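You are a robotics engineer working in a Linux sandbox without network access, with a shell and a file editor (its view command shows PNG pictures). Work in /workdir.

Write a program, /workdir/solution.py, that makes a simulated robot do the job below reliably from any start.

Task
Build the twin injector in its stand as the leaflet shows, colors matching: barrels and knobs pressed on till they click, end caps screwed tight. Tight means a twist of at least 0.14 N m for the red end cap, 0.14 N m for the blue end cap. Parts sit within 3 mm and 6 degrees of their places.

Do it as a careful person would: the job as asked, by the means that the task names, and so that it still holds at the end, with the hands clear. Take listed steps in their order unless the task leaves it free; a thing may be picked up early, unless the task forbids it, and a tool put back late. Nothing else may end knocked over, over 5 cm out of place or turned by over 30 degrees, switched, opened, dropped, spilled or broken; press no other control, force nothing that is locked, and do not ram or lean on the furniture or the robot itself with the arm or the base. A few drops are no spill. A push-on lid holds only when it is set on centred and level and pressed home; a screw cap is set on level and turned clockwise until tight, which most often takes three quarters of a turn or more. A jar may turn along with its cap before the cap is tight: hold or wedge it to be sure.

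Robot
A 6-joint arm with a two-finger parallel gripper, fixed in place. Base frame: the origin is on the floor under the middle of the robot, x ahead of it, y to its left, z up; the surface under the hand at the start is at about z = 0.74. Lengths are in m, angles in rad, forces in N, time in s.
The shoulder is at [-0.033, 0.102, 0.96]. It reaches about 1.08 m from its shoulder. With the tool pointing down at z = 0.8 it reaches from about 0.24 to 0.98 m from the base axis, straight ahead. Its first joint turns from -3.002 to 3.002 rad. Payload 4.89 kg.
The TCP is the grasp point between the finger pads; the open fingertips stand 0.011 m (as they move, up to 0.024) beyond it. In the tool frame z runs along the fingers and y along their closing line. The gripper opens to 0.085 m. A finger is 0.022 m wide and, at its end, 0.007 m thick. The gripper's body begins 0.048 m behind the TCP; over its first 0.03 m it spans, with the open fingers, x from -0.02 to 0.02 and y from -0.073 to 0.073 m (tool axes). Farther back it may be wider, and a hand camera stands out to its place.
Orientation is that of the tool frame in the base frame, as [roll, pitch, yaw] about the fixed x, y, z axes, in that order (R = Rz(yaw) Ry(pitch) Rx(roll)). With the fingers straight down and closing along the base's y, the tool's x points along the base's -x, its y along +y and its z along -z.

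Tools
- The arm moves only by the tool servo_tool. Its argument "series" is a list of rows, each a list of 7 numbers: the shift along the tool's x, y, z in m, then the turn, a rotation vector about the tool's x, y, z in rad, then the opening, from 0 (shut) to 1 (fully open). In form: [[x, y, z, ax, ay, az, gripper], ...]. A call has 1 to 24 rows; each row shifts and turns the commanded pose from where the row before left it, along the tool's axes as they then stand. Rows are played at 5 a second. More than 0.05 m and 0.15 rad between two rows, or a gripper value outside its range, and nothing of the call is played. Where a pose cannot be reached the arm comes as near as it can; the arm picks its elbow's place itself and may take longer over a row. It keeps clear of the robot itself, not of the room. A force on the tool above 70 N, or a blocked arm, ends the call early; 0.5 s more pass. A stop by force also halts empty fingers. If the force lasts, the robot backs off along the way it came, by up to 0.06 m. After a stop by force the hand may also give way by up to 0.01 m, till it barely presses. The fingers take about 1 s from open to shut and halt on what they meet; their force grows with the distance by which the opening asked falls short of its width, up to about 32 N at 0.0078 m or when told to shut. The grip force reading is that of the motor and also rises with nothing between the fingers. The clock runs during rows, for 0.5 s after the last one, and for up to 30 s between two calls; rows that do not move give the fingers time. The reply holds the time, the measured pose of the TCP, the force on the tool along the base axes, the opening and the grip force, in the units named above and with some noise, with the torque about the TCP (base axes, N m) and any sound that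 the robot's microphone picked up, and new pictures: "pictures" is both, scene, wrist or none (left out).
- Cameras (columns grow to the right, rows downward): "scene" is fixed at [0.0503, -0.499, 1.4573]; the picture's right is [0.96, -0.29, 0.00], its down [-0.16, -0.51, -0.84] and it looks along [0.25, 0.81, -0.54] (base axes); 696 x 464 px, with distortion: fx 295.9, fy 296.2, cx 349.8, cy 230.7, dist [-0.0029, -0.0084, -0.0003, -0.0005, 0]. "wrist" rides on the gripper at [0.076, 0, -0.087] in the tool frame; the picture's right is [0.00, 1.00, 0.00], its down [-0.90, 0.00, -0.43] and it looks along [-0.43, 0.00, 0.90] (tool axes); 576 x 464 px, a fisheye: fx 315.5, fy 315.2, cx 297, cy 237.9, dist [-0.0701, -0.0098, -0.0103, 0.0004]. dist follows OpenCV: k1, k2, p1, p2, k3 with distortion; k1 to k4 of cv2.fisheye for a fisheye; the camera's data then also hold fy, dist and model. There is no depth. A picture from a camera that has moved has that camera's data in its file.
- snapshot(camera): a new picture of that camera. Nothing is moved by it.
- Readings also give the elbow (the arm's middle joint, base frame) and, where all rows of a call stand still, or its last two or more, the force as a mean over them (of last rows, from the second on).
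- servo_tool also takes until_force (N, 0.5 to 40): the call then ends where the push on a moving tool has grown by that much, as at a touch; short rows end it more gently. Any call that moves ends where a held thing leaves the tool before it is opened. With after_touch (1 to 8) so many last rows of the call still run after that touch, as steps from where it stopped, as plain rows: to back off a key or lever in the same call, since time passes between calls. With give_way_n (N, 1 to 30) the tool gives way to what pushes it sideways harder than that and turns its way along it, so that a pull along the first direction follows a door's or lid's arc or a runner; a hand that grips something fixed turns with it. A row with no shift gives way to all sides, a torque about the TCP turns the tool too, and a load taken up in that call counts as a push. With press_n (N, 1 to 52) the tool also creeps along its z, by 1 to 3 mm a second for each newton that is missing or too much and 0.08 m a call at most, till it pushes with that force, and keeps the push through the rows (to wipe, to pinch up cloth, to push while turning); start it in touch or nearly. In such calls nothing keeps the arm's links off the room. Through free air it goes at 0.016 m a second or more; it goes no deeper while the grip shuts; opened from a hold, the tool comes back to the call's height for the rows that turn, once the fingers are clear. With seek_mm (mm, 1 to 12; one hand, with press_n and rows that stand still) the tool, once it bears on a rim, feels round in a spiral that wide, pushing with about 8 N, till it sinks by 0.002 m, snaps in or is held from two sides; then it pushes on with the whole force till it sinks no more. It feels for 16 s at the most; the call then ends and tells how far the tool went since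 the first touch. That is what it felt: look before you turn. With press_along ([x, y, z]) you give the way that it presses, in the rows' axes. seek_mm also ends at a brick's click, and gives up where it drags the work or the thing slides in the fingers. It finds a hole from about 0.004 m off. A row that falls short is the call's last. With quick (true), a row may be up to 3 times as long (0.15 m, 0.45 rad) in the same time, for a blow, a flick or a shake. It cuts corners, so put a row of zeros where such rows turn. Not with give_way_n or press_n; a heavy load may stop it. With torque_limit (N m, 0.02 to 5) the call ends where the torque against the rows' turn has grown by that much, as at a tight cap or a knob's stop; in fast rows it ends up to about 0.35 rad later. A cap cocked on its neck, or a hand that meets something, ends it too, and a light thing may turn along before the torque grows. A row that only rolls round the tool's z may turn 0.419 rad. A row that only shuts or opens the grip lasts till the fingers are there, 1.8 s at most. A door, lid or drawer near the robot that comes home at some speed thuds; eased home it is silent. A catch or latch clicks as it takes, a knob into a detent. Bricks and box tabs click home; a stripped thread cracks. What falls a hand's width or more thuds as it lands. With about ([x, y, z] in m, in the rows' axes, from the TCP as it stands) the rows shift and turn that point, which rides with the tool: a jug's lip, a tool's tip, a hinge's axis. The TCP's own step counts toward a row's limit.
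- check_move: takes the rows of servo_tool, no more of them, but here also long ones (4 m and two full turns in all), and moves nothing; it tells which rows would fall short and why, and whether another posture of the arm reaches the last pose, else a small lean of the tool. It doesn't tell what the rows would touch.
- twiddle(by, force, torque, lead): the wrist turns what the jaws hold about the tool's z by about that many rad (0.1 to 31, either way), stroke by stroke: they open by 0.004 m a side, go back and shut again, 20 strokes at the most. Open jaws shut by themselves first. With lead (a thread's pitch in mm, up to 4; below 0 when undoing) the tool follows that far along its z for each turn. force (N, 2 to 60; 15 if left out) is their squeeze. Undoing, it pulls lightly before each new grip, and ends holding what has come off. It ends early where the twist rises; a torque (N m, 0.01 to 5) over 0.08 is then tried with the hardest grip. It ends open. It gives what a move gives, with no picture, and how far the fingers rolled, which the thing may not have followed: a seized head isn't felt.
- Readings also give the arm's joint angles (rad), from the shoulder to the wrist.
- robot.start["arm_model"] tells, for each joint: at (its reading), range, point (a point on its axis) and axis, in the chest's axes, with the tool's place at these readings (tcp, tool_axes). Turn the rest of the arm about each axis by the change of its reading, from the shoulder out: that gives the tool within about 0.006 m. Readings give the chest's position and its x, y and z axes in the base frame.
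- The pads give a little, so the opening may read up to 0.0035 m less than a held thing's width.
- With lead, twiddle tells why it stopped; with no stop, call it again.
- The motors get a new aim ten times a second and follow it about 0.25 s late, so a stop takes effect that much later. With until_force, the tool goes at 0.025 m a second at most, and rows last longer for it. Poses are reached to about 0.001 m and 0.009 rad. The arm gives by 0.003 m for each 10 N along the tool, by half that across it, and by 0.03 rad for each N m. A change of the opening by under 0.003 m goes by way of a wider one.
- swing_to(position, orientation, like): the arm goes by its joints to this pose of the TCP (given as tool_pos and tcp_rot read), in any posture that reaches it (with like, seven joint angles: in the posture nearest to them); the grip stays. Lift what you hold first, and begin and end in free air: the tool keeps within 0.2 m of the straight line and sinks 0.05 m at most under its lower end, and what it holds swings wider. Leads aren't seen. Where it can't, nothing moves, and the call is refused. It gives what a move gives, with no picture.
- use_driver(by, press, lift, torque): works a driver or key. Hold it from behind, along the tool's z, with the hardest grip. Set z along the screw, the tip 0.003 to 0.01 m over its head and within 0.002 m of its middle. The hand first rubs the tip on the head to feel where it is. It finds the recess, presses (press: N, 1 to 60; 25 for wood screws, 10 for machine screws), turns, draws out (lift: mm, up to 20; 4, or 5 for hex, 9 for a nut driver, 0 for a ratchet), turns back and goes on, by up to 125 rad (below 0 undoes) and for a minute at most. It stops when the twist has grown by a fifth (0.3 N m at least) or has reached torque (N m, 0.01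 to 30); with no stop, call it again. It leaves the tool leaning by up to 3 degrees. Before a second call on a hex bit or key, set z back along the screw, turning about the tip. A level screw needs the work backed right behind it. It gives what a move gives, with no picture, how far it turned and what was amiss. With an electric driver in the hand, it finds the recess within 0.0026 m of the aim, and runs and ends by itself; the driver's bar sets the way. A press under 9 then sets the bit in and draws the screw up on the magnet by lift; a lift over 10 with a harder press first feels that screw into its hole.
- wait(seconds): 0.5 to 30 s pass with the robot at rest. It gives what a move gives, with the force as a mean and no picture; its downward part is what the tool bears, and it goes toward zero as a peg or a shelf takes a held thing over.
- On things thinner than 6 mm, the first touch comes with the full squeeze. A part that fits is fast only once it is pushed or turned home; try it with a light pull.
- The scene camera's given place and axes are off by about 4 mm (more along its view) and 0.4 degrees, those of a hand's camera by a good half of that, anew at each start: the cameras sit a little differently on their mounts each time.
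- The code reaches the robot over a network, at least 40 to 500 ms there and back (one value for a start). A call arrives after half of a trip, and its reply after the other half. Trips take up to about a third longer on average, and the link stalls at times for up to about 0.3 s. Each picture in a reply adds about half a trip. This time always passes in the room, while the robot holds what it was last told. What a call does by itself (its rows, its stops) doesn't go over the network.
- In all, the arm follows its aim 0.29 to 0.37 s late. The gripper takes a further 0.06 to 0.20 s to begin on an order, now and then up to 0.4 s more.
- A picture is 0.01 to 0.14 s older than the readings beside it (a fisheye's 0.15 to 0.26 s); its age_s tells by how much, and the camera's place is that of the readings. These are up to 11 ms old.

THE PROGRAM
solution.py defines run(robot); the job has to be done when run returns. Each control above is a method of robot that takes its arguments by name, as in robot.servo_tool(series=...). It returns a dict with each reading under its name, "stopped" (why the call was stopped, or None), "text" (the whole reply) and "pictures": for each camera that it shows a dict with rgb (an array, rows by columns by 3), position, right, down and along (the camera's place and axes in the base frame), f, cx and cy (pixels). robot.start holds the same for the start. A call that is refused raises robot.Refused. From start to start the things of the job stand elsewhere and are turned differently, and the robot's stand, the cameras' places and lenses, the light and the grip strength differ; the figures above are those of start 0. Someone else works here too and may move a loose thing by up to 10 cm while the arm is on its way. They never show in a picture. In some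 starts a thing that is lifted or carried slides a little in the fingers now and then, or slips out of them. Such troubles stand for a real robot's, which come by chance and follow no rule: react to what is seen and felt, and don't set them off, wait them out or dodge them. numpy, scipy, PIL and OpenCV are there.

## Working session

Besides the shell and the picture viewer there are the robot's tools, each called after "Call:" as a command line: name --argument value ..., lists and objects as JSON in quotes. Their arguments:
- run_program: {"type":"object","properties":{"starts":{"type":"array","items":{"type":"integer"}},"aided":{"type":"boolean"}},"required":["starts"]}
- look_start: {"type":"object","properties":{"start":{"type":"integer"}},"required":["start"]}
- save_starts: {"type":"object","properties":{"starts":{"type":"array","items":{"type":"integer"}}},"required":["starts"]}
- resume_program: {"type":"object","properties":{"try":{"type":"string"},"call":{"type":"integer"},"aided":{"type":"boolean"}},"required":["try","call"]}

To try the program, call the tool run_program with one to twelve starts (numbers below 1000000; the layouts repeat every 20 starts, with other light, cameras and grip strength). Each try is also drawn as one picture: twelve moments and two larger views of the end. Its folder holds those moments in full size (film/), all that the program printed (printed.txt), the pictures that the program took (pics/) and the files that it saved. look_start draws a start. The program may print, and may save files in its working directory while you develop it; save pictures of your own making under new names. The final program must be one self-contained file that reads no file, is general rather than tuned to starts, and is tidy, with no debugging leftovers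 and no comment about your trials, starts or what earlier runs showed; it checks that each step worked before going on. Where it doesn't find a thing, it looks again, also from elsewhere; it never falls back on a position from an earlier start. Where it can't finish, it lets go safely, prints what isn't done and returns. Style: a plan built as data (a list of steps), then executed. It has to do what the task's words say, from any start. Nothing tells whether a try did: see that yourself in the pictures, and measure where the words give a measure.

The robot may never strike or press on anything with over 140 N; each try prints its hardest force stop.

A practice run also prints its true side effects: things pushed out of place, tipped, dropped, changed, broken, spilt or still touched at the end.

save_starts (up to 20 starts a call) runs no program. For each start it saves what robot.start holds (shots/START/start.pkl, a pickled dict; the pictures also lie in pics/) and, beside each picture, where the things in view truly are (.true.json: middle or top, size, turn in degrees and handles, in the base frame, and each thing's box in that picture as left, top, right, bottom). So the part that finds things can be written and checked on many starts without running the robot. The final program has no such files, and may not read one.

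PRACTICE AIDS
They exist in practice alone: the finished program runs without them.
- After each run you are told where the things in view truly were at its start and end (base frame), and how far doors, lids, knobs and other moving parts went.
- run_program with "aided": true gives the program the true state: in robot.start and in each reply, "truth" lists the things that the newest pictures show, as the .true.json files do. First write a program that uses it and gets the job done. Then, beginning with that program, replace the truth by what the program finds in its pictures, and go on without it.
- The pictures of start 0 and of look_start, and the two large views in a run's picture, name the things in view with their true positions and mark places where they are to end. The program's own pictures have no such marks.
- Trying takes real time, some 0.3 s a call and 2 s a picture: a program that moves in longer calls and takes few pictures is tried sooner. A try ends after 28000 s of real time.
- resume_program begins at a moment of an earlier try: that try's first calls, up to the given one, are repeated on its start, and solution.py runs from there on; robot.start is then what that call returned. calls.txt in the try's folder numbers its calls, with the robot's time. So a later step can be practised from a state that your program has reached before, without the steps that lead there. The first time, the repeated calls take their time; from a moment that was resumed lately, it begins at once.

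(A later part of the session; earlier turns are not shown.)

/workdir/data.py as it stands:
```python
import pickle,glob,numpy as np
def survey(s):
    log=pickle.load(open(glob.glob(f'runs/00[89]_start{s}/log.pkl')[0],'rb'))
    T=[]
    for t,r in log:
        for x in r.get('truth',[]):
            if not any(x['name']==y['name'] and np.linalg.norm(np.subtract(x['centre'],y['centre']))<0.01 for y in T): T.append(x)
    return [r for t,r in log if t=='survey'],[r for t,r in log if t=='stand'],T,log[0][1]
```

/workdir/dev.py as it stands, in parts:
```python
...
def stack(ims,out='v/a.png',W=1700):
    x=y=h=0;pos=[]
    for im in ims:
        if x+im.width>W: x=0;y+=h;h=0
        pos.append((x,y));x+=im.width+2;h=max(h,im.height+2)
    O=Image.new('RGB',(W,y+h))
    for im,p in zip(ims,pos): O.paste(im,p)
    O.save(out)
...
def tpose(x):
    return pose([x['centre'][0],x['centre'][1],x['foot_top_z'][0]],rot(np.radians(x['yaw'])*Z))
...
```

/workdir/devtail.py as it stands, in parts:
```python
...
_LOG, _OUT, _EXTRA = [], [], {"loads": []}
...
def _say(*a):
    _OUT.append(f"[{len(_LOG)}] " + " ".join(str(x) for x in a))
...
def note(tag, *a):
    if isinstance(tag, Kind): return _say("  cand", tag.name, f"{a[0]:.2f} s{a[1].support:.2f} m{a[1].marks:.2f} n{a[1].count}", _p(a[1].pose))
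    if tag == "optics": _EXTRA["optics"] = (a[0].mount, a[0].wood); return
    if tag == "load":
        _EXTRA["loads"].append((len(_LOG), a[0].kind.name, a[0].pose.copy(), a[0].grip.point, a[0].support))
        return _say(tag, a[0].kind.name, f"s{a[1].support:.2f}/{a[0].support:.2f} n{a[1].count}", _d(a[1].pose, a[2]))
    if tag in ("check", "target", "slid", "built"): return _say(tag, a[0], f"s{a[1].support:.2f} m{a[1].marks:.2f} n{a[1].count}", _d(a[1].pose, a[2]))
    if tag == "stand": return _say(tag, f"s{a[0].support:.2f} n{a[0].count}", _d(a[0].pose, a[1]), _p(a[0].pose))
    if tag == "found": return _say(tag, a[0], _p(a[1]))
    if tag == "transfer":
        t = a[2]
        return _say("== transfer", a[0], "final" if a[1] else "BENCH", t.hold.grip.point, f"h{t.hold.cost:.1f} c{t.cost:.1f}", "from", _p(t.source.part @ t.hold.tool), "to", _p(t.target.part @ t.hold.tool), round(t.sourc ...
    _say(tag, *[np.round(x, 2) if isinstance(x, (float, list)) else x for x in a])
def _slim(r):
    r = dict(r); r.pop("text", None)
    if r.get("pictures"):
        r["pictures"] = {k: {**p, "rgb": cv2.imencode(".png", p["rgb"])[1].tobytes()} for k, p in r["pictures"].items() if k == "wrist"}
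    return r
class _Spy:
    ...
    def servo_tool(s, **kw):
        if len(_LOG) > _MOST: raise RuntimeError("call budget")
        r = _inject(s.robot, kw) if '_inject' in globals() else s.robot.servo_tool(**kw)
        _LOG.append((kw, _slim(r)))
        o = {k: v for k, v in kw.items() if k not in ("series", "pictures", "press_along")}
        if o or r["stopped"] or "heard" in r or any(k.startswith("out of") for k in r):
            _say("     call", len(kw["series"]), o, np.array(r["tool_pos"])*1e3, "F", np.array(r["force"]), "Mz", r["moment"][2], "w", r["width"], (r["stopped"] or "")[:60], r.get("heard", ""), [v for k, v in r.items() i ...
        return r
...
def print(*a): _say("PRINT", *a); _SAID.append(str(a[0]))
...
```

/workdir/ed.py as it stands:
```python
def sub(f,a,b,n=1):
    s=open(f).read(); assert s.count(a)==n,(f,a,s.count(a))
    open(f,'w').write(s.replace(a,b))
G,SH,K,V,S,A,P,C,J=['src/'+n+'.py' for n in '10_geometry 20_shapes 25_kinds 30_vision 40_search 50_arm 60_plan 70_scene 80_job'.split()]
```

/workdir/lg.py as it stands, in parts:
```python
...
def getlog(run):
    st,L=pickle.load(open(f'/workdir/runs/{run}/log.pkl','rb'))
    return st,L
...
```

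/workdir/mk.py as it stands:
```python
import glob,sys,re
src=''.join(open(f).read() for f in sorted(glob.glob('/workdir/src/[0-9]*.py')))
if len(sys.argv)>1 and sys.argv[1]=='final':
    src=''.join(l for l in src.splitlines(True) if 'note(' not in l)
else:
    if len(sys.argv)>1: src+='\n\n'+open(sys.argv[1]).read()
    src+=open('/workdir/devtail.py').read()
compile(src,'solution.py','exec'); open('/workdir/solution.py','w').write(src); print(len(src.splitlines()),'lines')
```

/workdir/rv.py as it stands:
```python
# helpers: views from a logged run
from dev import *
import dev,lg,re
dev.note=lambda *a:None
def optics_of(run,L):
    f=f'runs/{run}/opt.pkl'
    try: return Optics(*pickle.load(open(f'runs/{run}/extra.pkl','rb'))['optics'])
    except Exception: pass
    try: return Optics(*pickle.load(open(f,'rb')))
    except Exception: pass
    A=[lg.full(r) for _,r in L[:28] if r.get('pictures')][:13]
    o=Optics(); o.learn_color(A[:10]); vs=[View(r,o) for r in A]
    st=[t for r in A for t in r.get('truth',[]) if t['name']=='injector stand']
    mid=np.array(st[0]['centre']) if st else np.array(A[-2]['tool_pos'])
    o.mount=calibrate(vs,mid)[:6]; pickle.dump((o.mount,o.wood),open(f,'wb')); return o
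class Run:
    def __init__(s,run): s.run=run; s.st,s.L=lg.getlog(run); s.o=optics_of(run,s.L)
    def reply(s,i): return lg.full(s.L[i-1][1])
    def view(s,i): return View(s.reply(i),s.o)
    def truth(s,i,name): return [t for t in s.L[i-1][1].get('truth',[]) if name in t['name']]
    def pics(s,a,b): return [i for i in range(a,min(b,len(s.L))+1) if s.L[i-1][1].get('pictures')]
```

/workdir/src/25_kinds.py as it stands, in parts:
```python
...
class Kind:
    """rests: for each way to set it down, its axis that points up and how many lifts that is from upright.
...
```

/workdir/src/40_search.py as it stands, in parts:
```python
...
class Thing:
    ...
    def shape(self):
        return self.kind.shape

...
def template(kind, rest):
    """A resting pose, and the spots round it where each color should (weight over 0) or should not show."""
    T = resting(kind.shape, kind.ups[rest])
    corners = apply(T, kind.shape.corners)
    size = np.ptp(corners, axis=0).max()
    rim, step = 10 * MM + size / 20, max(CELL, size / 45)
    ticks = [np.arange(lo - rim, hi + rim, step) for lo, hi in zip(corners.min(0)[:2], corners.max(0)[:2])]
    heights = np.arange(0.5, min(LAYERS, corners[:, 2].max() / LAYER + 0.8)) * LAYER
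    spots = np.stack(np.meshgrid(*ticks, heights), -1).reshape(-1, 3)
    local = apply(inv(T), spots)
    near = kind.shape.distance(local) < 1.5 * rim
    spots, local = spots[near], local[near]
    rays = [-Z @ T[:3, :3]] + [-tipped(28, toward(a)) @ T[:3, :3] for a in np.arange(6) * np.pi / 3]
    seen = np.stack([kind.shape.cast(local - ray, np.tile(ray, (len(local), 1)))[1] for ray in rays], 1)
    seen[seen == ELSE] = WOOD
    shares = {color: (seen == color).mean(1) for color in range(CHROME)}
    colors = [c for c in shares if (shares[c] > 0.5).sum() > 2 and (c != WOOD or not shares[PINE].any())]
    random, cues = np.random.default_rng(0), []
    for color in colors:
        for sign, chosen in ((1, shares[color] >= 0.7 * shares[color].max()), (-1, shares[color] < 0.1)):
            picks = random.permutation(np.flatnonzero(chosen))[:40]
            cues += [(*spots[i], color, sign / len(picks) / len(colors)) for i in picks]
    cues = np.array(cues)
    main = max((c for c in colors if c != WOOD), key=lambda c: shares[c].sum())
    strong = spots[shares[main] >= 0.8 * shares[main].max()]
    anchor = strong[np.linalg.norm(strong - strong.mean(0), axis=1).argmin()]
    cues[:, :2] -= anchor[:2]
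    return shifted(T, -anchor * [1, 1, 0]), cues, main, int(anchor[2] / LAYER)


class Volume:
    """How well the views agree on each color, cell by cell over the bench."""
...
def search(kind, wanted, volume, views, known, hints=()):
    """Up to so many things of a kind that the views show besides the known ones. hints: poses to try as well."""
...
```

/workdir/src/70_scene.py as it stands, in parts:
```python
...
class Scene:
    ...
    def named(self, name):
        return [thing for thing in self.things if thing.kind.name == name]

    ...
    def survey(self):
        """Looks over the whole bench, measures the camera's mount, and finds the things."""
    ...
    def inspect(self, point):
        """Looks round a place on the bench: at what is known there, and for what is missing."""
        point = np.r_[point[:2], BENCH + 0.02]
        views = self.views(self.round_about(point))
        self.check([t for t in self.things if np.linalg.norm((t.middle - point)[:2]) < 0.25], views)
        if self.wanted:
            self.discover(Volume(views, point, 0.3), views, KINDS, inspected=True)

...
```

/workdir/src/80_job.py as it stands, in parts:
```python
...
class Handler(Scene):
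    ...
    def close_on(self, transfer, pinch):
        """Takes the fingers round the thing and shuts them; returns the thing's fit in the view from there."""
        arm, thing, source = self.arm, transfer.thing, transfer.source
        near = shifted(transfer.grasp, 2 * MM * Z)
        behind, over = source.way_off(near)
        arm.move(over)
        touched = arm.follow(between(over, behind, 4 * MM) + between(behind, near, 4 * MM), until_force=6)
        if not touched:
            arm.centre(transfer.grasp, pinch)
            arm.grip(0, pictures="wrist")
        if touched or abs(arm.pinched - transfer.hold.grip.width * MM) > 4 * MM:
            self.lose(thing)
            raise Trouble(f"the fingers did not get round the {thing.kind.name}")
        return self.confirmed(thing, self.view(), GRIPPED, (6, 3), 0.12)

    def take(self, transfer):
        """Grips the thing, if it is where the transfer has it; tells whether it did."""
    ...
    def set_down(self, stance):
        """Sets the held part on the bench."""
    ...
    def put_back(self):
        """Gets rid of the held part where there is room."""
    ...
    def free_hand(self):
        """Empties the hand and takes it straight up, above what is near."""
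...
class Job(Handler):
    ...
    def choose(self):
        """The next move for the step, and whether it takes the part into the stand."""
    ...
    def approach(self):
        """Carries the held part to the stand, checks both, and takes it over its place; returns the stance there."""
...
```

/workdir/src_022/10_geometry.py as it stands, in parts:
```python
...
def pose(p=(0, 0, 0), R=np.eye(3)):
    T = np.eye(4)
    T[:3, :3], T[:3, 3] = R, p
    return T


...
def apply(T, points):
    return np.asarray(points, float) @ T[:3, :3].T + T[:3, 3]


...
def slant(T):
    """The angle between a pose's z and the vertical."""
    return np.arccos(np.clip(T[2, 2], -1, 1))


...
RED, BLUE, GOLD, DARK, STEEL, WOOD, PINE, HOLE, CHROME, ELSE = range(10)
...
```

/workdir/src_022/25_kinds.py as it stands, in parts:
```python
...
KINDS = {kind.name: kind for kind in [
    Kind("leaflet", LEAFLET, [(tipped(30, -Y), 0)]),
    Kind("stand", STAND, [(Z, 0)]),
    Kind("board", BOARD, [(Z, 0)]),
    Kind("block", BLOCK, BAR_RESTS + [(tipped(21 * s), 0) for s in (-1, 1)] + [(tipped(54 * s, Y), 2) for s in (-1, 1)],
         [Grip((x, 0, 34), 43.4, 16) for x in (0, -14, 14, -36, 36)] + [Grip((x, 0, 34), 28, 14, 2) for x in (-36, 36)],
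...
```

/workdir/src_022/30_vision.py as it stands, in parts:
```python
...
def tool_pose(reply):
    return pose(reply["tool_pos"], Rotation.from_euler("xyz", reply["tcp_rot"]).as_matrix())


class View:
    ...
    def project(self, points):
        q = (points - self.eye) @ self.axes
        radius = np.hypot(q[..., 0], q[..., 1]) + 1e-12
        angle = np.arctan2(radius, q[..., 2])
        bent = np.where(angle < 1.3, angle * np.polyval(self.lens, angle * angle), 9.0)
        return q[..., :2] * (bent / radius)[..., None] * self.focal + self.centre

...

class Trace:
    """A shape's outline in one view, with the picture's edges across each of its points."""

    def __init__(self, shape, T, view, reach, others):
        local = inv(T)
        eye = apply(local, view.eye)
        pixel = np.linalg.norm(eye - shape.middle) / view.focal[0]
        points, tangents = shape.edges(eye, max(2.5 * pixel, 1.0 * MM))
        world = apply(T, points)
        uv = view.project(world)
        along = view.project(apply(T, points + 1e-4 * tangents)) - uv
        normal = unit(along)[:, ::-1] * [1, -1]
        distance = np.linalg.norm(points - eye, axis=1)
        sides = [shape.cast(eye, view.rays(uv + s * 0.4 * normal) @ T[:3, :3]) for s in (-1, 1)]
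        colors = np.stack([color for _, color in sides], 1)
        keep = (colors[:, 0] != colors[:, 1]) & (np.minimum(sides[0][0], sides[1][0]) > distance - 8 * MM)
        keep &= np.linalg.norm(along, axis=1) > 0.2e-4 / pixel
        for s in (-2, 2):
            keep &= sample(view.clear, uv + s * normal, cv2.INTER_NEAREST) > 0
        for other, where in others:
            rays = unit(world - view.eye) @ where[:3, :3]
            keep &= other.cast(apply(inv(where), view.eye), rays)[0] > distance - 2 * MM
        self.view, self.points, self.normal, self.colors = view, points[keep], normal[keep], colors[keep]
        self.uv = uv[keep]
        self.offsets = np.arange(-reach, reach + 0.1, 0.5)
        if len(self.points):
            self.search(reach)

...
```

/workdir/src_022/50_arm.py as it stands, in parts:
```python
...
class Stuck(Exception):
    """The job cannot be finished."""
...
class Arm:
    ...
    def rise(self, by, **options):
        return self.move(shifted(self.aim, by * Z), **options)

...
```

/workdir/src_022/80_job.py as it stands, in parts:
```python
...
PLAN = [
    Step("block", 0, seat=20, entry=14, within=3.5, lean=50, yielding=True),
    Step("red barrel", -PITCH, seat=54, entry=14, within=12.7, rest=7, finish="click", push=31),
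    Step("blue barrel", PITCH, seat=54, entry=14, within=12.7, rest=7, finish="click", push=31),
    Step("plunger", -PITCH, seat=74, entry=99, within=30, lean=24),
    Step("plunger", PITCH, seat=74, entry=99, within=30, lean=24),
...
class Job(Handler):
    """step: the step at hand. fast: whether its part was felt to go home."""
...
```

```bash
cd /workdir && export OMP_NUM_THREADS=1 OPENBLAS_NUM_THREADS=1 && python3 - <<'E'
from ed import *
sub('devtail.py','''def _slim(r):''','''_vinit, _discover = Volume.__init__, Job.discover
def _vinit2(s, views, centre, radius):
    s.where = (np.array(centre), radius); _vinit(s, views, centre, radius)
Volume.__init__ = _vinit2
def _discover2(s, volume, views, *a, **k):
    tools = [(i + 1, tool_pose(r)) for i, (_, r) in enumerate(_LOG) if r.get("pictures")]
    calls = [next(i for i, T in tools[::-1] if np.array_equal(T, v.tool)) for v in views]
    d = dict(call=len(_LOG), calls=calls, where=volume.where, things=[(t.kind.name, t.pose.copy()) for t in s.things], wanted=[k.name for k in s.wanted],
             built=len(s.named("stand")[0].shape.solids) if s.named("stand") else 0, step=PLAN.index(s.step), last=dict(s.last_seen))
    before = list(s.things); _discover(s, volume, views, *a, **k)
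    d["found"] = [(t.kind.name, t.pose.copy()) for t in s.things if t not in before]
    _EXTRA.setdefault("disc", []).append(d)
Job.discover = _discover2
def _slim(r):''')
E
cat > ex/tort.py <<'E'
_MOST = 1500
_ST = {"due": None, "now": 0.0, "w": 0.085, "drops": 0}
def _inject(robot, kw):
    rows = kw["series"]
    plain = not any(k in kw for k in ("until_force", "press_n")) and rows[0][6] == 0
    if not plain: _ST["due"] = None
    if _ST["due"] is not None and _ST["now"] + 0.2 * len(rows) + 0.5 > _ST["due"]:
        k = int(np.clip((_ST["due"] - _ST["now"]) / 0.2, 0, len(rows)))
        _ST["due"] = None; _ST["drops"] += 1
        if k: robot.servo_tool(series=rows[:k])
        robot.servo_tool(series=[[0] * 6 + [min(1.0, (_ST["w"] + 0.006) / 0.085)]] * 3)
        r = robot.servo_tool(series=[[0] * 7] * 2)
        _say("DROP at", np.array(r["tool_pos"]) * 1e3)
    else:
        r = robot.servo_tool(**kw)
    _ST["now"], _ST["w"] = r["time_s"], r["width"]
    return r
def run(robot):
    rng = np.random.default_rng(int(robot.start["pictures"]["wrist"]["rgb"].sum()))
    job = Job(robot); job.survey()
    for name in ("plunger", "knob"):
        t = job.named(name)[rng.integers(2)]; t.kind = Kind("spare", t.shape, t.kind.rests, grips=t.kind.grips, round=True)
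    for i in rng.permutation(_STEPS):
        job.step, mishap, _ST["drops"] = PLAN[i], None, 0
        _say("PRINT x: ######", job.step.part)
        try:
            for _ in range(5 * _N):
                try:
                    if mishap is not None:
                        job.free_hand(); job.inspect(mishap); mishap = None
                    transfer, final = job.choose()
                    note("transfer", job.step.part, final, transfer)
                    if final and _ST["drops"] >= _N: break
                    if not job.take(transfer): continue
                    if final: _ST["due"] = _ST["now"] + rng.uniform(1.5, 7.5)
                    job.arm.rise(transfer.source.rise, step=0.015)
                    if not final: job.set_down(transfer.target); continue
                    job.approach(); _ST["due"] = None
                    job.put_back()
                except Trouble as trouble:
                    print(f"{job.step}: {trouble}")
                    mishap = job.arm.pose[:3, 3] if mishap is None else mishap
            else: raise Stuck("budget")
        except Stuck as e:
            _say("PRINT x: STUCK", job.step.part, e); _ST["due"] = None
            with suppress(Trouble): job.free_hand()
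        job.wanted = [k for k in job.wanted if k.name in ("stand", "leaflet", "board")]
    print("The end")
_STEPS, _N = [0, 1, 3, 5, 6, 7, 8], 3
E
python3 mk.py ex/tort.py
```

```text
2054 lines
```

Call:
run_program --starts '[40,41,42,43,44,45]' --aided true

```text
start 40: the program ran to its end; ended at 69 s after 14 calls; force stops 0; side effects: none; picture: runs/024_start40/film.png
truly, at the start (base frame, m): injector stand middle [0.618, 0.187, 0.766], turned 142.0 degrees; blending block middle [0.241, 0.337, 0.765], turned -171.0 degrees; plunger middle [0.846, 0.159, 0.817], turned 102.0 degrees; plunger middle [0.908, 0.054, 0.817], turned 169.0 degrees; gold yoke middle [0.703, 0.027, 0.746], turned 141.0 degrees; red barrel middle [0.608, 0.45, 0.799], turned -167.0 degrees; red end cap middle [0.453, 0.122, 0.749], turned 127.0 degrees; push-on knob middle [0.57, 0.03, 0.752], turned 2.0 degrees; blue barrel middle [0.511, 0.294, 0.799], turned 113.0 degrees; blue end cap middle [0.735, 0.29, 0.749], turned -102.0 degrees; push-on knob middle [0.871, -0.004, 0.752], turned -118.0 degrees; barrel board middle [0.352, 0.377, 0.751], turned -50.0 degrees
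truly, at the end (base frame, m): injector stand middle [0.618, 0.187, 0.766], turned 142.0 degrees; blending block middle [0.241, 0.337, 0.765], turned -171.0 degrees; plunger middle [0.846, 0.159, 0.817], turned 102.0 degrees; plunger middle [0.908, 0.054, 0.817], turned 169.0 degrees; gold yoke middle [0.703, 0.027, 0.746], turned 141.0 degrees; red barrel middle [0.608, 0.45, 0.799], turned -167.0 degrees; red end cap middle [0.453, 0.122, 0.749], turned 127.0 degrees; push-on knob middle [0.57, 0.03, 0.752], turned 2.0 degrees; blue barrel middle [0.511, 0.294, 0.799], turned 113.0 degrees; blue end cap middle [0.735, 0.29, 0.749], turned -102.0 degrees; push-on knob middle [0.871, -0.004, 0.752], turned -118.0 degrees; leaflet middle [0.836, 0.44, 0.873], turned -47.0 degrees
          ~~~~~~~~^^^^^^^^^^^^
  File "solution.py", line 714, in template
    main = max((c for c in colors if c != WOOD), key=lambda c: shares[c].sum())
ValueError: max() iterable argument is empty

-1 troubles, 0 drops; calls 14 cpu 45 grip 0.2

start 41: the program ran to its end; ended at 65 s after 14 calls; force stops 0; side effects: none; picture: runs/024_start41/film.png
truly, at the start (base frame, m): injector stand middle [0.627, 0.111, 0.766], turned -180.0 degrees; blending block middle [0.295, 0.288, 0.765], turned -138.0 degrees; plunger middle [0.751, -0.159, 0.817], turned -161.0 degrees; plunger middle [0.618, 0.377, 0.817], turned -146.0 degrees; gold yoke middle [0.898, 0.03, 0.746], turned -9.0 degrees; red barrel middle [0.729, 0.281, 0.799], turned 27.0 degrees; red end cap middle [0.615, -0.089, 0.749], turned 170.0 degrees; push-on knob middle [0.762, -0.027, 0.752], turned 37.0 degrees; blue barrel middle [0.554, 0.443, 0.799], turned -101.0 degrees; blue end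 cap middle [0.781, -0.224, 0.749], turned 45.0 degrees; push-on knob middle [0.868, -0.142, 0.752], turned -174.0 degrees
truly, at the end (base frame, m): injector stand middle [0.627, 0.111, 0.766], turned -180.0 degrees; blending block middle [0.295, 0.288, 0.765], turned -138.0 degrees; plunger middle [0.751, -0.159, 0.817], turned -161.0 degrees; plunger middle [0.618, 0.377, 0.817], turned -146.0 degrees; gold yoke middle [0.898, 0.03, 0.746], turned -9.0 degrees; red barrel middle [0.729, 0.281, 0.799], turned 27.0 degrees; red end cap middle [0.615, -0.089, 0.749], turned 170.0 degrees; push-on knob middle [0.762, -0.027, 0.752], turned 37.0 degrees; blue barrel middle [0.554, 0.443, 0.799], turned -101.0 degrees; blue end cap middle [0.781, -0.224, 0.749], turned 45.0 degrees; push-on knob middle [0.868, -0.142, 0.752], turned -174.0 degrees
          ~~~~~~~~^^^^^^^^^^^^
  File "solution.py", line 714, in template
    main = max((c for c in colors if c != WOOD), key=lambda c: shares[c].sum())
ValueError: max() iterable argument is empty

-1 troubles, 0 drops; calls 14 cpu 39 grip 0.1

start 42: the program ran to its end; ended at 68 s after 15 calls; force stops 0; side effects: none; picture: runs/024_start42/film.png
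truly, at the start (base frame, m): injector stand middle [0.755, 0.085, 0.766], turned -49.0 degrees; blending block middle [0.696, 0.257, 0.764], turned -46.0 degrees; plunger middle [0.912, 0.168, 0.817], turned 108.0 degrees; plunger middle [0.954, 0.008, 0.817], turned 162.0 degrees; gold yoke middle [0.625, 0.067, 0.746], turned 133.0 degrees; red barrel middle [0.853, 0.209, 0.799], turned -107.0 degrees; red end cap middle [0.922, -0.084, 0.749], turned -141.0 degrees; push-on knob middle [0.814, -0.087, 0.752], turned 98.0 degrees; blue barrel middle [0.455, 0.162, 0.799], turned -81.0 degrees; blue end cap middle [1.044, -0.185, 0.749], turned -31.0 degrees; push-on knob middle [0.977, 0.193, 0.752], turned 53.0 degrees; barrel board middle [0.502, 0.318, 0.751], turned -45.0 degrees
truly, at the end (base frame, m): injector stand middle [0.755, 0.085, 0.766], turned -49.0 degrees; blending block middle [0.696, 0.257, 0.764], turned -46.0 degrees; plunger middle [0.912, 0.168, 0.817], turned 108.0 degrees; plunger middle [0.954, 0.008, 0.817], turned 162.0 degrees; gold yoke middle [0.625, 0.067, 0.746], turned 133.0 degrees; red barrel middle [0.853, 0.209, 0.799], turned -107.0 degrees; red end cap middle [0.922, -0.084, 0.749], turned -141.0 degrees; push-on knob middle [0.814, -0.087, 0.752], turned 98.0 degrees; blue barrel middle [0.455, 0.162, 0.799], turned -81.0 degrees; blue end cap middle [1.044, -0.185, 0.749], turned -31.0 degrees; push-on knob middle [0.977, 0.193, 0.752], turned 53.0 degrees
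          ~~~~~~~~^^^^^^^^^^^^
  File "solution.py", line 714, in template
    main = max((c for c in colors if c != WOOD), key=lambda c: shares[c].sum())
ValueError: max() iterable argument is empty

-1 troubles, 0 drops; calls 15 cpu 39 grip 0.2

start 43: the program ran to its end; ended at 65 s after 14 calls; force stops 0; side effects: none; picture: runs/024_start43/film.png
truly, at the start (base frame, m): injector stand middle [0.599, 0.222, 0.766], turned -130.0 degrees; blending block middle [0.431, 0.584, 0.765], turned 78.0 degrees; plunger middle [0.638, 0.062, 0.817], turned -62.0 degrees; plunger middle [0.721, -0.152, 0.817], turned -18.0 degrees; gold yoke middle [0.777, -0.042, 0.746], turned 82.0 degrees; red barrel middle [0.732, 0.084, 0.799], turned -108.0 degrees; red end cap middle [0.525, 0.046, 0.749], turned 145.0 degrees; push-on knob middle [0.887, -0.161, 0.752], turned -12.0 degrees; blue barrel middle [0.486, 0.292, 0.799], turned 46.0 degrees; blue end cap middle [0.874, 0.087, 0.749], turned -20.0 degrees; push-on knob middle [0.849, 0.024, 0.752], turned -144.0 degrees
truly, at the end (base frame, m): injector stand middle [0.599, 0.222, 0.766], turned -130.0 degrees; blending block middle [0.431, 0.584, 0.765], turned 78.0 degrees; plunger middle [0.638, 0.062, 0.817], turned -62.0 degrees; plunger middle [0.721, -0.152, 0.817], turned -18.0 degrees; gold yoke middle [0.777, -0.042, 0.746], turned 82.0 degrees; red barrel middle [0.732, 0.084, 0.799], turned -108.0 degrees; red end cap middle [0.525, 0.046, 0.749], turned 145.0 degrees; blue barrel middle [0.486, 0.292, 0.799], turned 46.0 degrees; blue end cap middle [0.874, 0.087, 0.749], turned -20.0 degrees; push-on knob middle [0.849, 0.024, 0.752], turned -144.0 degrees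; leaflet middle [0.837, 0.404, 0.873], turned -52.0 degrees; barrel board middle [0.411, 0.418, 0.751], turned -46.0 degrees
          ~~~~~~~~^^^^^^^^^^^^
  File "solution.py", line 714, in template
    main = max((c for c in colors if c != WOOD), key=lambda c: shares[c].sum())
ValueError: max() iterable argument is empty

-1 troubles, 0 drops; calls 14 cpu 44 grip 0.2

start 44: the program ran to its end; ended at 68 s after 14 calls; force stops 0; side effects: none; picture: runs/024_start44/film.png
truly, at the start (base frame, m): injector stand middle [0.658, 0.195, 0.766], turned -52.0 degrees; blending block middle [0.592, 0.367, 0.762], turned 122.0 degrees; plunger middle [0.653, 0.345, 0.817], turned 35.0 degrees; plunger middle [0.741, 0.287, 0.817], turned 175.0 degrees; gold yoke middle [0.872, 0.209, 0.746], turned -72.0 degrees; red barrel middle [0.752, 0.074, 0.799], turned -168.0 degrees; red end cap middle [0.52, 0.143, 0.749], turned -32.0 degrees; push-on knob middle [1.047, -0.05, 0.752], turned 26.0 degrees; blue barrel middle [0.515, 0.578, 0.799], turned 113.0 degrees; blue end cap middle [0.673, -0.01, 0.749], turned -64.0 degrees; push-on knob middle [0.882, 0.075, 0.752], turned 26.0 degrees; barrel board middle [0.455, 0.318, 0.751], turned -55.0 degrees
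truly, at the end (base frame, m): injector stand middle [0.658, 0.195, 0.766], turned -52.0 degrees; blending block middle [0.592, 0.367, 0.762], turned 122.0 degrees; plunger middle [0.653, 0.345, 0.817], turned 35.0 degrees; plunger middle [0.741, 0.287, 0.817], turned 175.0 degrees; gold yoke middle [0.872, 0.209, 0.746], turned -72.0 degrees; red barrel middle [0.752, 0.074, 0.799], turned -168.0 degrees; red end cap middle [0.52, 0.143, 0.749], turned -32.0 degrees; push-on knob middle [1.047, -0.05, 0.752], turned 26.0 degrees; blue barrel middle [0.515, 0.578, 0.799], turned 113.0 degrees; blue end cap middle [0.673, -0.01, 0.749], turned -64.0 degrees; push-on knob middle [0.882, 0.075, 0.752], turned 26.0 degrees; barrel board middle [0.455, 0.318, 0.751], turned -55.0 degrees; leaflet middle [0.911, 0.396, 0.873], turned -42.0 degrees
          ~~~~~~~~^^^^^^^^^^^^
  File "solution.py", line 714, in template
    main = max((c for c in colors if c != WOOD), key=lambda c: shares[c].sum())
ValueError: max() iterable argument is empty

-1 troubles, 0 drops; calls 14 cpu 46 grip 0.1

start 45: the program ran to its end; ended at 65 s after 14 calls; force stops 0; side effects: none; picture: runs/024_start45/film.png
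truly, at the start (base frame, m): injector stand middle [0.551, 0.054, 0.766], turned 145.0 degrees; blending block middle [0.489, 0.391, 0.764], turned -27.0 degrees; plunger middle [0.761, 0.107, 0.817], turned -52.0 degrees; plunger middle [0.694, -0.218, 0.817], turned 42.0 degrees; gold yoke middle [0.827, -0.098, 0.746], turned -105.0 degrees; red barrel middle [0.631, 0.139, 0.799], turned 156.0 degrees; red end cap middle [0.728, 0.018, 0.749], turned -101.0 degrees; push-on knob middle [1.002, 0.054, 0.752], turned -96.0 degrees; blue barrel middle [0.693, 0.174, 0.799], turned 51.0 degrees; blue end cap middle [0.603, -0.125, 0.749], turned -137.0 degrees; push-on knob middle [0.681, 0.09, 0.752], turned -38.0 degrees
truly, at the end (base frame, m): injector stand middle [0.551, 0.054, 0.766], turned 145.0 degrees; blending block middle [0.489, 0.391, 0.764], turned -27.0 degrees; plunger middle [0.761, 0.107, 0.817], turned -52.0 degrees; plunger middle [0.694, -0.218, 0.817], turned 42.0 degrees; gold yoke middle [0.827, -0.098, 0.746], turned -105.0 degrees; red barrel middle [0.631, 0.139, 0.799], turned 156.0 degrees; red end cap middle [0.728, 0.018, 0.749], turned -101.0 degrees; push-on knob middle [1.002, 0.054, 0.752], turned -96.0 degrees; blue barrel middle [0.693, 0.174, 0.799], turned 51.0 degrees; blue end cap middle [0.603, -0.125, 0.749], turned -137.0 degrees; push-on knob middle [0.681, 0.09, 0.752], turned -38.0 degrees; barrel board middle [0.396, 0.283, 0.751], turned -45.0 degrees
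          ~~~~~~~~^^^^^^^^^^^^
  File "solution.py", line 714, in template
    main = max((c for c in colors if c != WOOD), key=lambda c: shares[c].sum())
ValueError: max() iterable argument is empty

-1 troubles, 0 drops; calls 14 cpu 48 grip 0.2
```

```bash
cd /workdir && export OMP_NUM_THREADS=1 OPENBLAS_NUM_THREADS=1 && rm -f v/*.png && cat > t_lying.py <<'E'
import glob,lg,sys
for d in sorted(glob.glob('runs/01[6-9]_*')+glob.glob('runs/02[0-3]_*')):
    try: st,L=lg.getlog(d[5:])
    except Exception: continue
    seen={}
    for i,(kw,r) in enumerate(L,1):
        if r.get('pictures') and r['width']>0.08:
            for t in r.get('truth',[]):
                if t['tilt']>8 and t['name']!='leaflet': seen.setdefault((t['name'],t['tilt'],tuple(round(c*100) for c in t['centre'])),[]).append(i)
    for k,v in seen.items(): print(d[5:],*k,v[:4])
E
python3 t_lying.py
```

```text
019_start0 blending block 21 (24, 34, 76) [3, 5, 7, 9]
019_start1 blending block 22 (30, 29, 76) [3, 5, 7, 9]
019_start12 blending block 21 (60, 57, 76) [2, 4, 6, 8]
019_start15 blue barrel 90 (48, 49, 76) [2, 4, 6, 8]
019_start3 blending block 21 (43, 58, 76) [2, 4, 6, 8]
019_start4 blending block 90 (59, 37, 76) [2, 4, 6, 8]
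019_start4 blending block 90 (32, 54, 80) [50, 52, 54, 59]
019_start7 red barrel 90 (30, 68, 76) [2, 4, 6, 8]
020_start0 blending block 21 (24, 34, 76) [2, 3, 4, 5]
020_start1 blending block 22 (30, 29, 76) [2, 3, 4, 5]
020_start1 plunger 95 (75, 29, 75) [122, 123, 124, 161]
020_start1 plunger 95 (25, 55, 75) [195, 196, 197, 199]
020_start10 blending block 90 (69, 14, 76) [110, 111, 112, 165]
020_start10 red barrel 90 (73, 26, 76) [394, 395, 396, 404]
020_start12 blending block 21 (60, 57, 76) [2, 3, 4, 5]
020_start12 blending block 40 (84, 26, 80) [112, 113, 114, 139]
020_start12 red barrel 42 (76, 25, 84) [112, 113, 114, 139]
020_start12 blue barrel 90 (33, 19, 2) [139, 140, 141, 143]
020_start14 blending block 21 (21, 29, 76) [1, 2, 3, 4]
020_start4 blending block 90 (59, 37, 76) [1, 2, 3, 4]
020_start4 blending block 90 (32, 54, 80) [36, 37, 38, 40]
020_start7 red barrel 90 (30, 68, 76) [1, 2, 3, 4]
020_start7 blending block 29 (58, 38, 78) [276, 277, 278, 280]
020_start7 red barrel 29 (64, 41, 83) [276, 277, 278, 280]
022_start12 blending block 21 (60, 57, 76) [2, 3, 4, 5]
022_start15 blue barrel 90 (48, 49, 76) [1, 2, 3, 4]
022_start16 blending block 21 (48, 65, 76) [1, 2, 3, 4]
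022_start3 blending block 21 (43, 58, 76) [1, 2, 3, 4]
022_start4 blending block 90 (59, 37, 76) [1, 2, 3, 4]
022_start7 red barrel 90 (30, 68, 76) [1, 2, 3, 4]
023_start20 blending block 21 (24, 34, 76) [1, 2, 3, 4]
023_start21 blending block 22 (30, 29, 76) [1, 2, 3, 4]
023_start21 blending block 90 (24, 30, 76) [43, 44, 45]
023_start22 push-on knob 106 (60, 45, 1) [388, 389, 390, 415]
023_start23 blending block 21 (43, 58, 76) [1, 2, 3, 4]
023_start23 red barrel 90 (75, 13, 76) [70, 71, 72]
023_start26 push-on knob 58 (85, 13, 75) [392, 393, 394, 410]
023_start28 push-on knob 180 (86, -19, 75) [322, 323, 324, 353]
023_start28 push-on knob 180 (70, -10, 75) [478, 479, 480, 594]
023_start29 blue barrel 91 (82, 15, 76) [99, 100, 101]
023_start31 gold yoke 180 (73, -8, 75) [295, 296, 297]
023_start33 blending block 54 (61, -18, 76) [29, 30, 31, 42]
023_start34 blending block 21 (21, 29, 76) [2, 3, 4, 5]
023_start34 blending block 90 (35, 31, 78) [32, 33, 34]
023_start34 blending block 90 (-12, 28, 2) [51, 52, 53, 54]
023_start37 blue barrel 124 (65, 2, 79) [97, 98, 99, 101]
023_start37 plunger 95 (76, 3, 75) [256, 257, 258]
023_start37 plunger 80 (43, 36, 77) [291, 292, 293, 306]
```

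```bash
cd /workdir && export OMP_NUM_THREADS=1 OPENBLAS_NUM_THREADS=1 && cat > t_odds.py <<'E'
from rv import *
ims=[]
for a in sys.argv[1:]:
    run,calls=a.split(':'); r=Run(run)
    for c in map(int,calls.split(',')):
        v=r.view(c); t=[t for i in range(c-3,c+3) for t in r.truth(i,'plunger') if t['tilt']>8][0]; u=v.project(np.array(t['centre'])); x,y=int(u[0]-70),int(u[1]-70)
        o=(v.odds[...,[DARK,WOOD,STEEL]].astype(np.float32)*255).astype(np.uint8)
        im=Image.new('RGB',(280,560))
        for k,p in enumerate((v.rgb,o)): im.paste(Image.fromarray(p).crop((x,y,x+140,y+140)).resize((280,280),Image.BICUBIC),(0,280*k))
        ims.append(im)
stack(ims)
E
python3 t_odds.py 023_start37:256,257,258,291,292,293 020_start1:122,123,124,195,196,197
```

```text
(no output)
```

View /workdir/v/a.png

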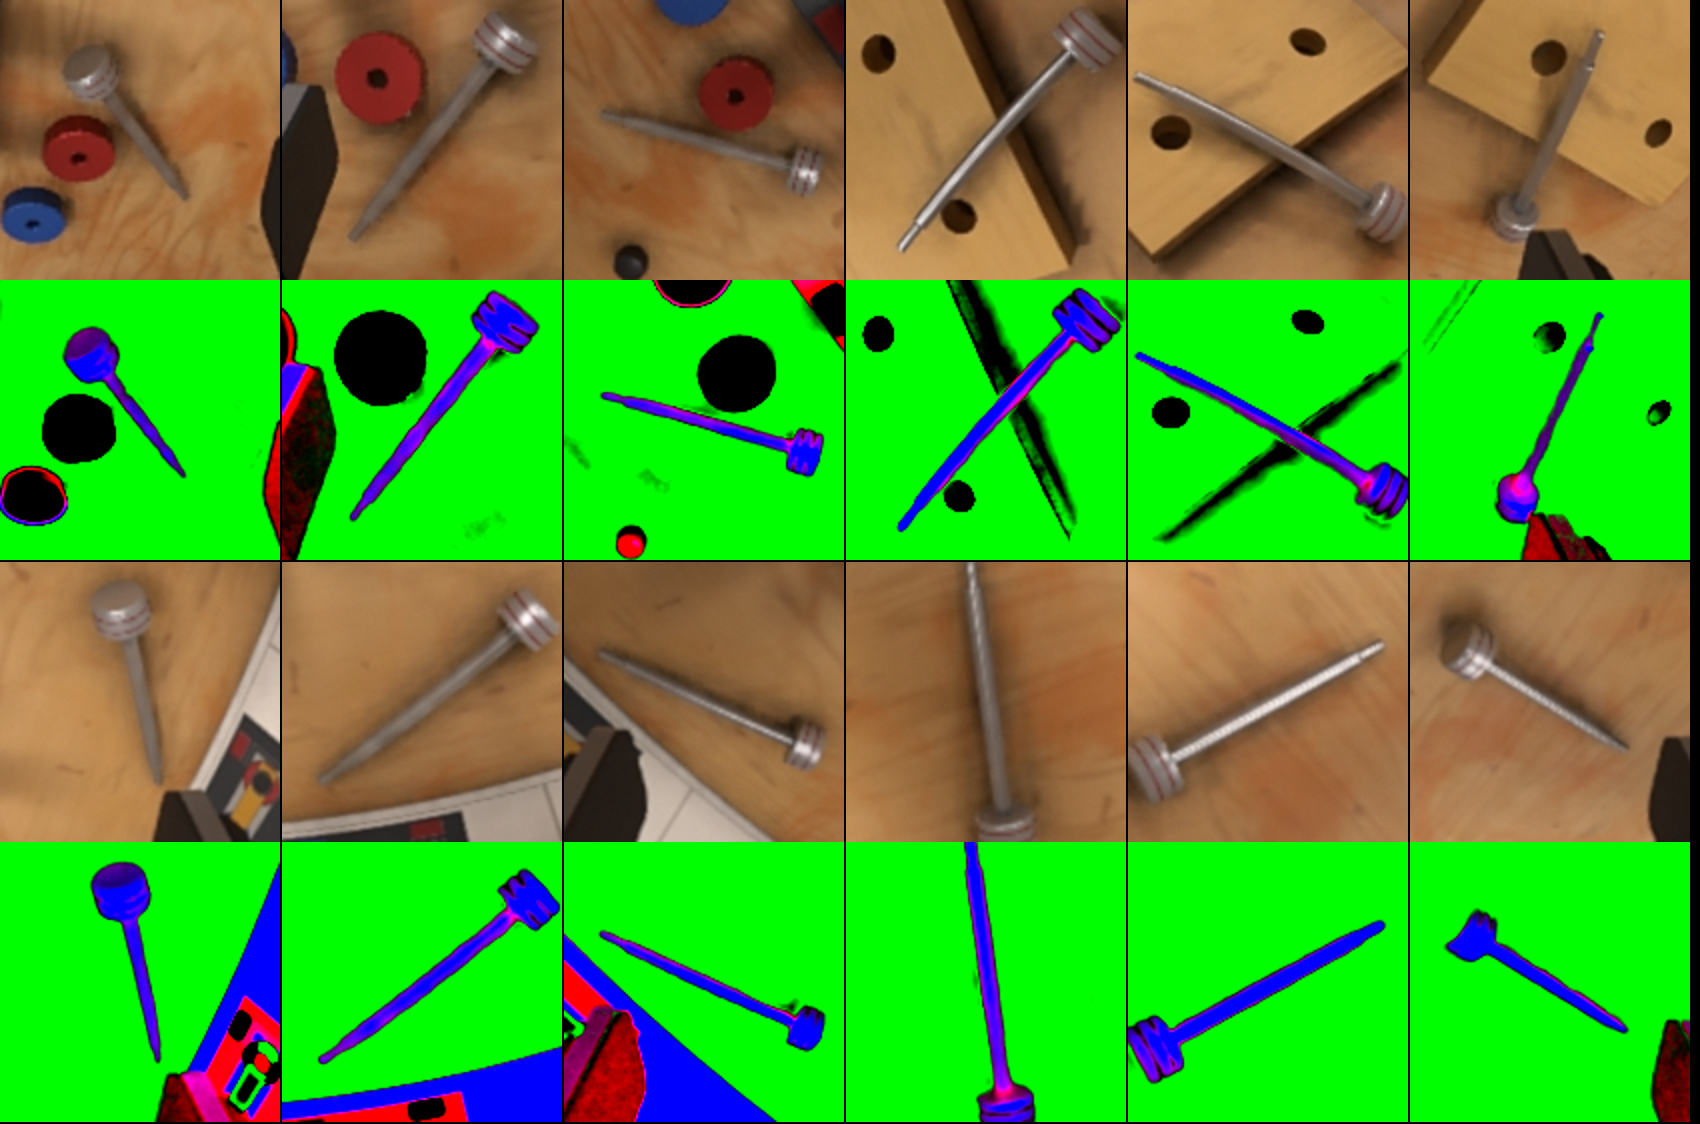

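```bash
cd /workdir && export OMP_NUM_THREADS=1 OPENBLAS_NUM_THREADS=1 && python3 - <<'E'
from ed import *
sub(V,'''class Trace:
''','''def shown(colors, T):
    """The colors of a part at T. Chrome mirrors the bench while it stands, and looks like steel when it lies."""
    return np.where((colors == CHROME) & (T[2, 2] < 0.95), STEEL, colors)


class Trace:
''')
sub(V,'''        colors = np.stack([color for _, color in sides], 1)''','''        colors = shown(np.stack([color for _, color in sides], 1), T)''')
sub(S,'''    seen[seen == ELSE] = WOOD
''','''    seen = shown(np.where(seen == ELSE, WOOD, seen), T)
''')
E
cat > t_old.py <<'E'
from rv import *
import dev
for k in KINDS.values():
    for i in range(len(k.ups)): template(k,i)
TN={'block':'blending block','red barrel':'red barrel','blue barrel':'blue barrel','red cap':'red end cap','blue cap':'blue end cap','yoke':'gold yoke','plunger':'plunger','knob':'push-on knob'}
for a in sys.argv[1:]:
    run,c,name=a.split(':'); c=int(c); r=Run(run); vs=[r.view(i) for i in (c,c+1,c+2)]
    t=[t for i in (c,c+1,c+2) for t in r.truth(i,TN[name]) if t['tilt']>8][0]
    last=lambda n:[t for i in range(1,c+3) for t in r.truth(i,n)][-1]
    known=[Thing(KINDS[k],tpose(last(n))) for k,n in (('board','barrel board'),('stand','injector stand'))]
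    p=np.r_[t['centre'][:2],0.76]+[0.03,0.02,0]; print(a,np.array(t['centre'])*1e3,t['tilt'])
    dev.note=lambda k,s,f: print(f'    {s:.2f} s{f.support:.2f} m{f.marks:.2f} n{f.count}',np.round((apply(f.pose,k.shape.middle)-t['centre'])*1e3),round(np.degrees(slant(f.pose))))
    t0=time.time(); F=search(KINDS[name],1,Volume(vs,p,0.3),vs,known)
    print('  =>',[(np.round((f.middle-t['centre'])*1e3,1),round(np.degrees(slant(f.pose)))) for f in F],f'{time.time()-t0:.0f}s')
E
python3 t_old.py 023_start37:256:plunger 023_start37:291:plunger 020_start1:122:plunger 020_start1:195:plunger "023_start37:97:blue barrel" 023_start26:392:knob 023_start28:322:knob 023_start28:478:knob
```

```text
023_start37:256:plunger [759.  29. 750.] 95
    0.85 s0.32 m0.32 n568 [-60.   5.  67.] 0
    0.57 s0.70 m0.70 n416 [ 0.  0. -1.] 95
    0.55 s0.29 m0.29 n460 [-7.  3. 51.] 50
    0.48 s0.63 m0.63 n413 [1. 0. 2.] 92
    0.44 s0.31 m0.31 n469 [-1.  2. 32.] 68
    0.40 s0.70 m0.70 n419 [0. 0. 0.] 95
  => [(array([ 0.4,  0.4, -0.6]), 95)] 3s
023_start37:291:plunger [432. 365. 768.] 80
    0.79 s0.33 m0.33 n609 [23. 63. 49.] 0
    0.58 s0.28 m0.28 n429 [44. 44. 48.] 25
    0.58 s0.38 m0.38 n442 [15. 38. 48.] 25
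    0.63 s0.28 m0.28 n213 [ -74. -275.   14.] 68
    0.57 s0.17 m0.17 n201 [-122. -273.    9.] 116
    0.53 s0.20 m0.20 n205 [ -75. -284.   -3.] 82
    0.48 s0.07 m0.07 n202 [ -66. -282.    9.] 116
    0.46 s0.09 m0.09 n194 [ -61. -281.   -6.] 104
    0.59 s0.18 m0.18 n283 [311. 159.  49.] 0
    0.57 s0.08 m0.08 n225 [317. 169. -19.] 95
    0.53 s0.21 m0.21 n221 [342. 119.  33.] 50
    0.52 s0.17 m0.17 n215 [281. 154.  48.] 25
    0.51 s0.17 m0.17 n221 [266. 179.  33.] 50
    0.51 s0.15 m0.15 n314 [319. 102.  49.] 0
    0.59 s0.15 m0.15 n264 [-131. -258.   49.] 0
    0.57 s0.16 m0.16 n174 [326. -87.  -3.] 82
    0.57 s0.21 m0.21 n78 [290. -44.  48.] 25
    0.52 s0.50 m0.50 n148 [ 335. -115.   14.] 68
    0.52 s0.13 m0.13 n137 [320. -37.  -3.] 82
    0.51 s0.15 m0.15 n130 [ 328. -103.    9.] 116
    0.51 s0.17 m0.17 n124 [331. -97.  -6.] 104
  => [(array([ 335.4, -114.7,   14.2]), 68)] 5s
020_start1:122:plunger [746. 289. 750.] 95
    0.67 s0.35 m0.35 n226 [-130.  224.   67.] 0
    0.67 s0.21 m0.21 n58 [-125.  290.   67.] 0
    0.65 s0.35 m0.35 n205 [-125.  239.   66.] 5
    0.60 s0.38 m0.38 n122 [-123.  271.   66.] 3
    0.57 s0.29 m0.29 n218 [-123.  232.   67.] 0
    0.56 s0.25 m0.25 n101 [-118.  277.   51.] 50
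    0.64 s0.32 m0.32 n407 [-92.  16.  66.] 25
    0.64 s0.34 m0.34 n616 [-64.  17.  67.] 0
    0.56 s0.21 m0.21 n445 [-67. -14.  66.] 25
    0.51 s0.19 m0.19 n449 [-58. -35.  51.] 50
    0.49 s0.20 m0.20 n502 [-116.   22.   51.] 50
    0.42 s0.35 m0.35 n470 [-40.   2.  66.] 25
    0.59 s0.56 m0.56 n427 [ 0. -2.  6.] 90
    0.54 s0.61 m0.61 n401 [-0.  0. -1.] 95
    0.52 s0.49 m0.49 n444 [ 1. -2. 12.] 104
    0.43 s0.33 m0.33 n424 [-3. -8. 32.] 68
    0.41 s0.33 m0.33 n319 [26. 56. 12.] 104
    0.59 s0.39 m0.39 n81 [119. -88.  51.] 50
    0.52 s0.13 m0.13 n83 [161. -45.  51.] 50
    0.51 s0.17 m0.17 n147 [140. -72.  27.] 116
    0.48 s0.11 m0.11 n140 [178. -56.  51.] 50
    0.47 s0.28 m0.28 n124 [150. -57.  32.] 68
    0.45 s0.19 m0.19 n139 [152. -60.  12.] 104
    0.58 s0.19 m0.19 n610 [-191. -137.   67.] 0
    0.57 s0.33 m0.33 n436 [-184. -174.   79.] 0
    0.55 s0.17 m0.17 n693 [-191. -137.   79.] 0
    0.44 s0.18 m0.18 n218 [-164. -200.   66.] 25
    0.43 s0.16 m0.16 n372 [-202. -115.   62.] 50
    0.41 s0.09 m0.09 n370 [-198. -108.   11.] 95
  => [(array([ 0.3, -1.7,  5.5]), 90)] 9s
020_start1:195:plunger [254. 554. 750.] 95
    0.81 s0.27 m0.27 n611 [52. 34. 67.] 0
    0.61 s0.31 m0.31 n536 [ 4.  6. 51.] 50
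    0.60 s0.32 m0.32 n505 [35. 20. 66.] 25
    0.68 s0.11 m0.11 n117 [-255.  -81.   67.] 0
    0.50 s0.13 m0.13 n140 [-265. -106.   12.] 104
    0.49 s0.17 m0.17 n121 [-261.  -28.   32.] 68
    0.66 s0.49 m0.49 n491 [ 0. -1. -1.] 95
    0.62 s0.40 m0.40 n492 [-1. -2. 15.] 82
    0.61 s0.49 m0.49 n493 [ 0. -1. -1.] 95
    0.51 s0.27 m0.27 n517 [-1.  1. 32.] 68
    0.48 s0.22 m0.22 n498 [15.  8. -1.] 95
    0.46 s0.21 m0.21 n499 [34. 22. 15.] 82
    0.60 s0.12 m0.12 n204 [-244.   51.   67.] 0
    0.56 s0.11 m0.11 n456 [-201.  102.   67.] 0
    0.50 s0.12 m0.12 n196 [-259.   38.   67.] 0
    0.50 s0.12 m0.12 n240 [-199.   30.   51.] 50
    0.50 s0.09 m0.09 n213 [-261.   42.   27.] 116
    0.47 s0.16 m0.16 n326 [-221.   49.   27.] 116
    0.58 s0.16 m0.16 n152 [-267.  -11.   32.] 68
    0.52 s0.07 m0.07 n115 [-261.  -21.   12.] 104
    0.50 s0.10 m0.10 n97 [-264.  -23.   27.] 116
    0.49 s0.25 m0.25 n97 [-271.  -40.   15.] 82
    0.48 s0.03 m0.03 n166 [-231.  -33.   27.] 116
    0.48 s0.10 m0.10 n129 [-275.  -21.   51.] 50
  => [(array([ 0.2, -1. , -0.6]), 95)] 5s
023_start37:97:blue barrel [646.  25. 788.] 124
    0.59 s0.14 m0.14 n276 [ 116. -117.   13.] 150
    0.49 s0.08 m0.00 n432 [119. -76. -29.] 90
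    0.47 s0.22 m0.22 n241 [115. -82.  13.] 150
    0.45 s0.10 m0.00 n382 [ 116. -113.    8.] 30
    0.44 s0.07 m0.00 n394 [ 124. -103.   12.] 0
    0.40 s0.16 m0.16 n365 [ 140. -120.   13.] 150
    0.51 s0.47 m0.47 n462 [1. 1. 2.] 125
    0.49 s0.03 m0.00 n466 [20. 19. 12.] 0
    0.49 s0.48 m0.39 n553 [ 9. 10. -8.] 56
    0.45 s0.17 m0.17 n389 [ -1.  -0. -14.] 105
    0.40 s0.24 m0.13 n490 [ 15.   2. -18.] 75
    0.40 s0.54 m0.54 n464 [ 1.  0. -1.] 123
    0.40 s0.08 m0.02 n368 [118. -90.  -6.] 55
    0.39 s0.14 m0.14 n211 [ 107. -100.   13.] 150
    0.39 s0.18 m0.18 n279 [127. -99.  12.] 180
    0.38 s0.12 m0.01 n349 [115. -91.   8.] 30
    0.37 s0.08 m0.01 n362 [ 132. -111.  -18.] 75
    0.37 s0.07 m0.00 n422 [123. -98. -14.] 105
    0.37 s0.11 m0.11 n275 [-22. -28.  25.] 150
    0.37 s0.07 m0.07 n434 [-37. -27.   6.] 55
    0.36 s0.05 m0.00 n393 [-15. -28.  -3.] 105
    0.35 s0.05 m0.00 n409 [-35. -68.   6.] 55
    0.35 s0.07 m0.03 n420 [-27.  -6.   8.] 30
    0.33 s0.06 m0.00 n322 [-18. -28. -14.] 105
    0.34 s0.07 m0.00 n416 [107. -84.   2.] 125
    0.34 s0.17 m0.17 n291 [ 99. -73.   2.] 125
    0.33 s0.04 m0.04 n346 [127. -93. -14.] 105
    0.33 s0.08 m0.08 n303 [117. -87. -14.] 105
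    0.33 s0.06 m0.00 n358 [ 97. -96. -29.] 90
    0.31 s0.11 m0.06 n375 [ 141. -137.  -29.] 90
  => [(array([0.6, 1. , 1.6]), 125)] 9s
023_start26:392:knob [851. 134. 753.] 58
    0.70 s0.53 m0.53 n265 [-0.  1. -1.] 0
    0.69 s0.75 m0.75 n195 [-1.  1. -1.] 180
    0.67 s0.57 m0.57 n164 [-1. -0.  1.] 90
    0.64 s0.51 m0.51 n201 [-0.  1.  1.] 60
    0.61 s0.27 m0.27 n143 [-2.  1.  1.] 90
    0.59 s0.59 m0.59 n170 [-1.  0.  1.] 90
  => [(array([-0.6,  1. , -1.3]), 180)] 2s
023_start28:322:knob [ 861. -193.  752.] 180
    0.73 s0.81 m0.81 n75 [-0. -0. -0.] 180
    0.68 s0.74 m0.74 n95 [-0.  0. -0.] 0
    0.65 s0.61 m0.61 n53 [-1. -0.  2.] 60
    0.63 s0.90 m0.90 n82 [-2.  3.  2.] 90
    0.58 s0.57 m0.57 n135 [-4.  6.  4.] 59
    0.56 s0.63 m0.63 n99 [-1.  1.  2.] 90
  => [(array([-0.5, -0.1, -0.3]), 180)] 2s
023_start28:478:knob [ 700. -100.  752.] 180
    0.62 s0.46 m0.46 n166 [-2.  0. -0.] 0
    0.56 s0.67 m0.67 n120 [-1.  0. -0.] 180
    0.53 s0.26 m0.26 n100 [-2.  0.  2.] 60
    0.49 s0.36 m0.36 n162 [-2.  1.  2.] 60
    0.48 s0.22 m0.22 n93 [-3.  0.  2.] 90
    0.48 s0.66 m0.66 n105 [-2.  0.  2.] 90
  => [(array([-1. ,  0.2, -0.3]), 180)] 2s
```

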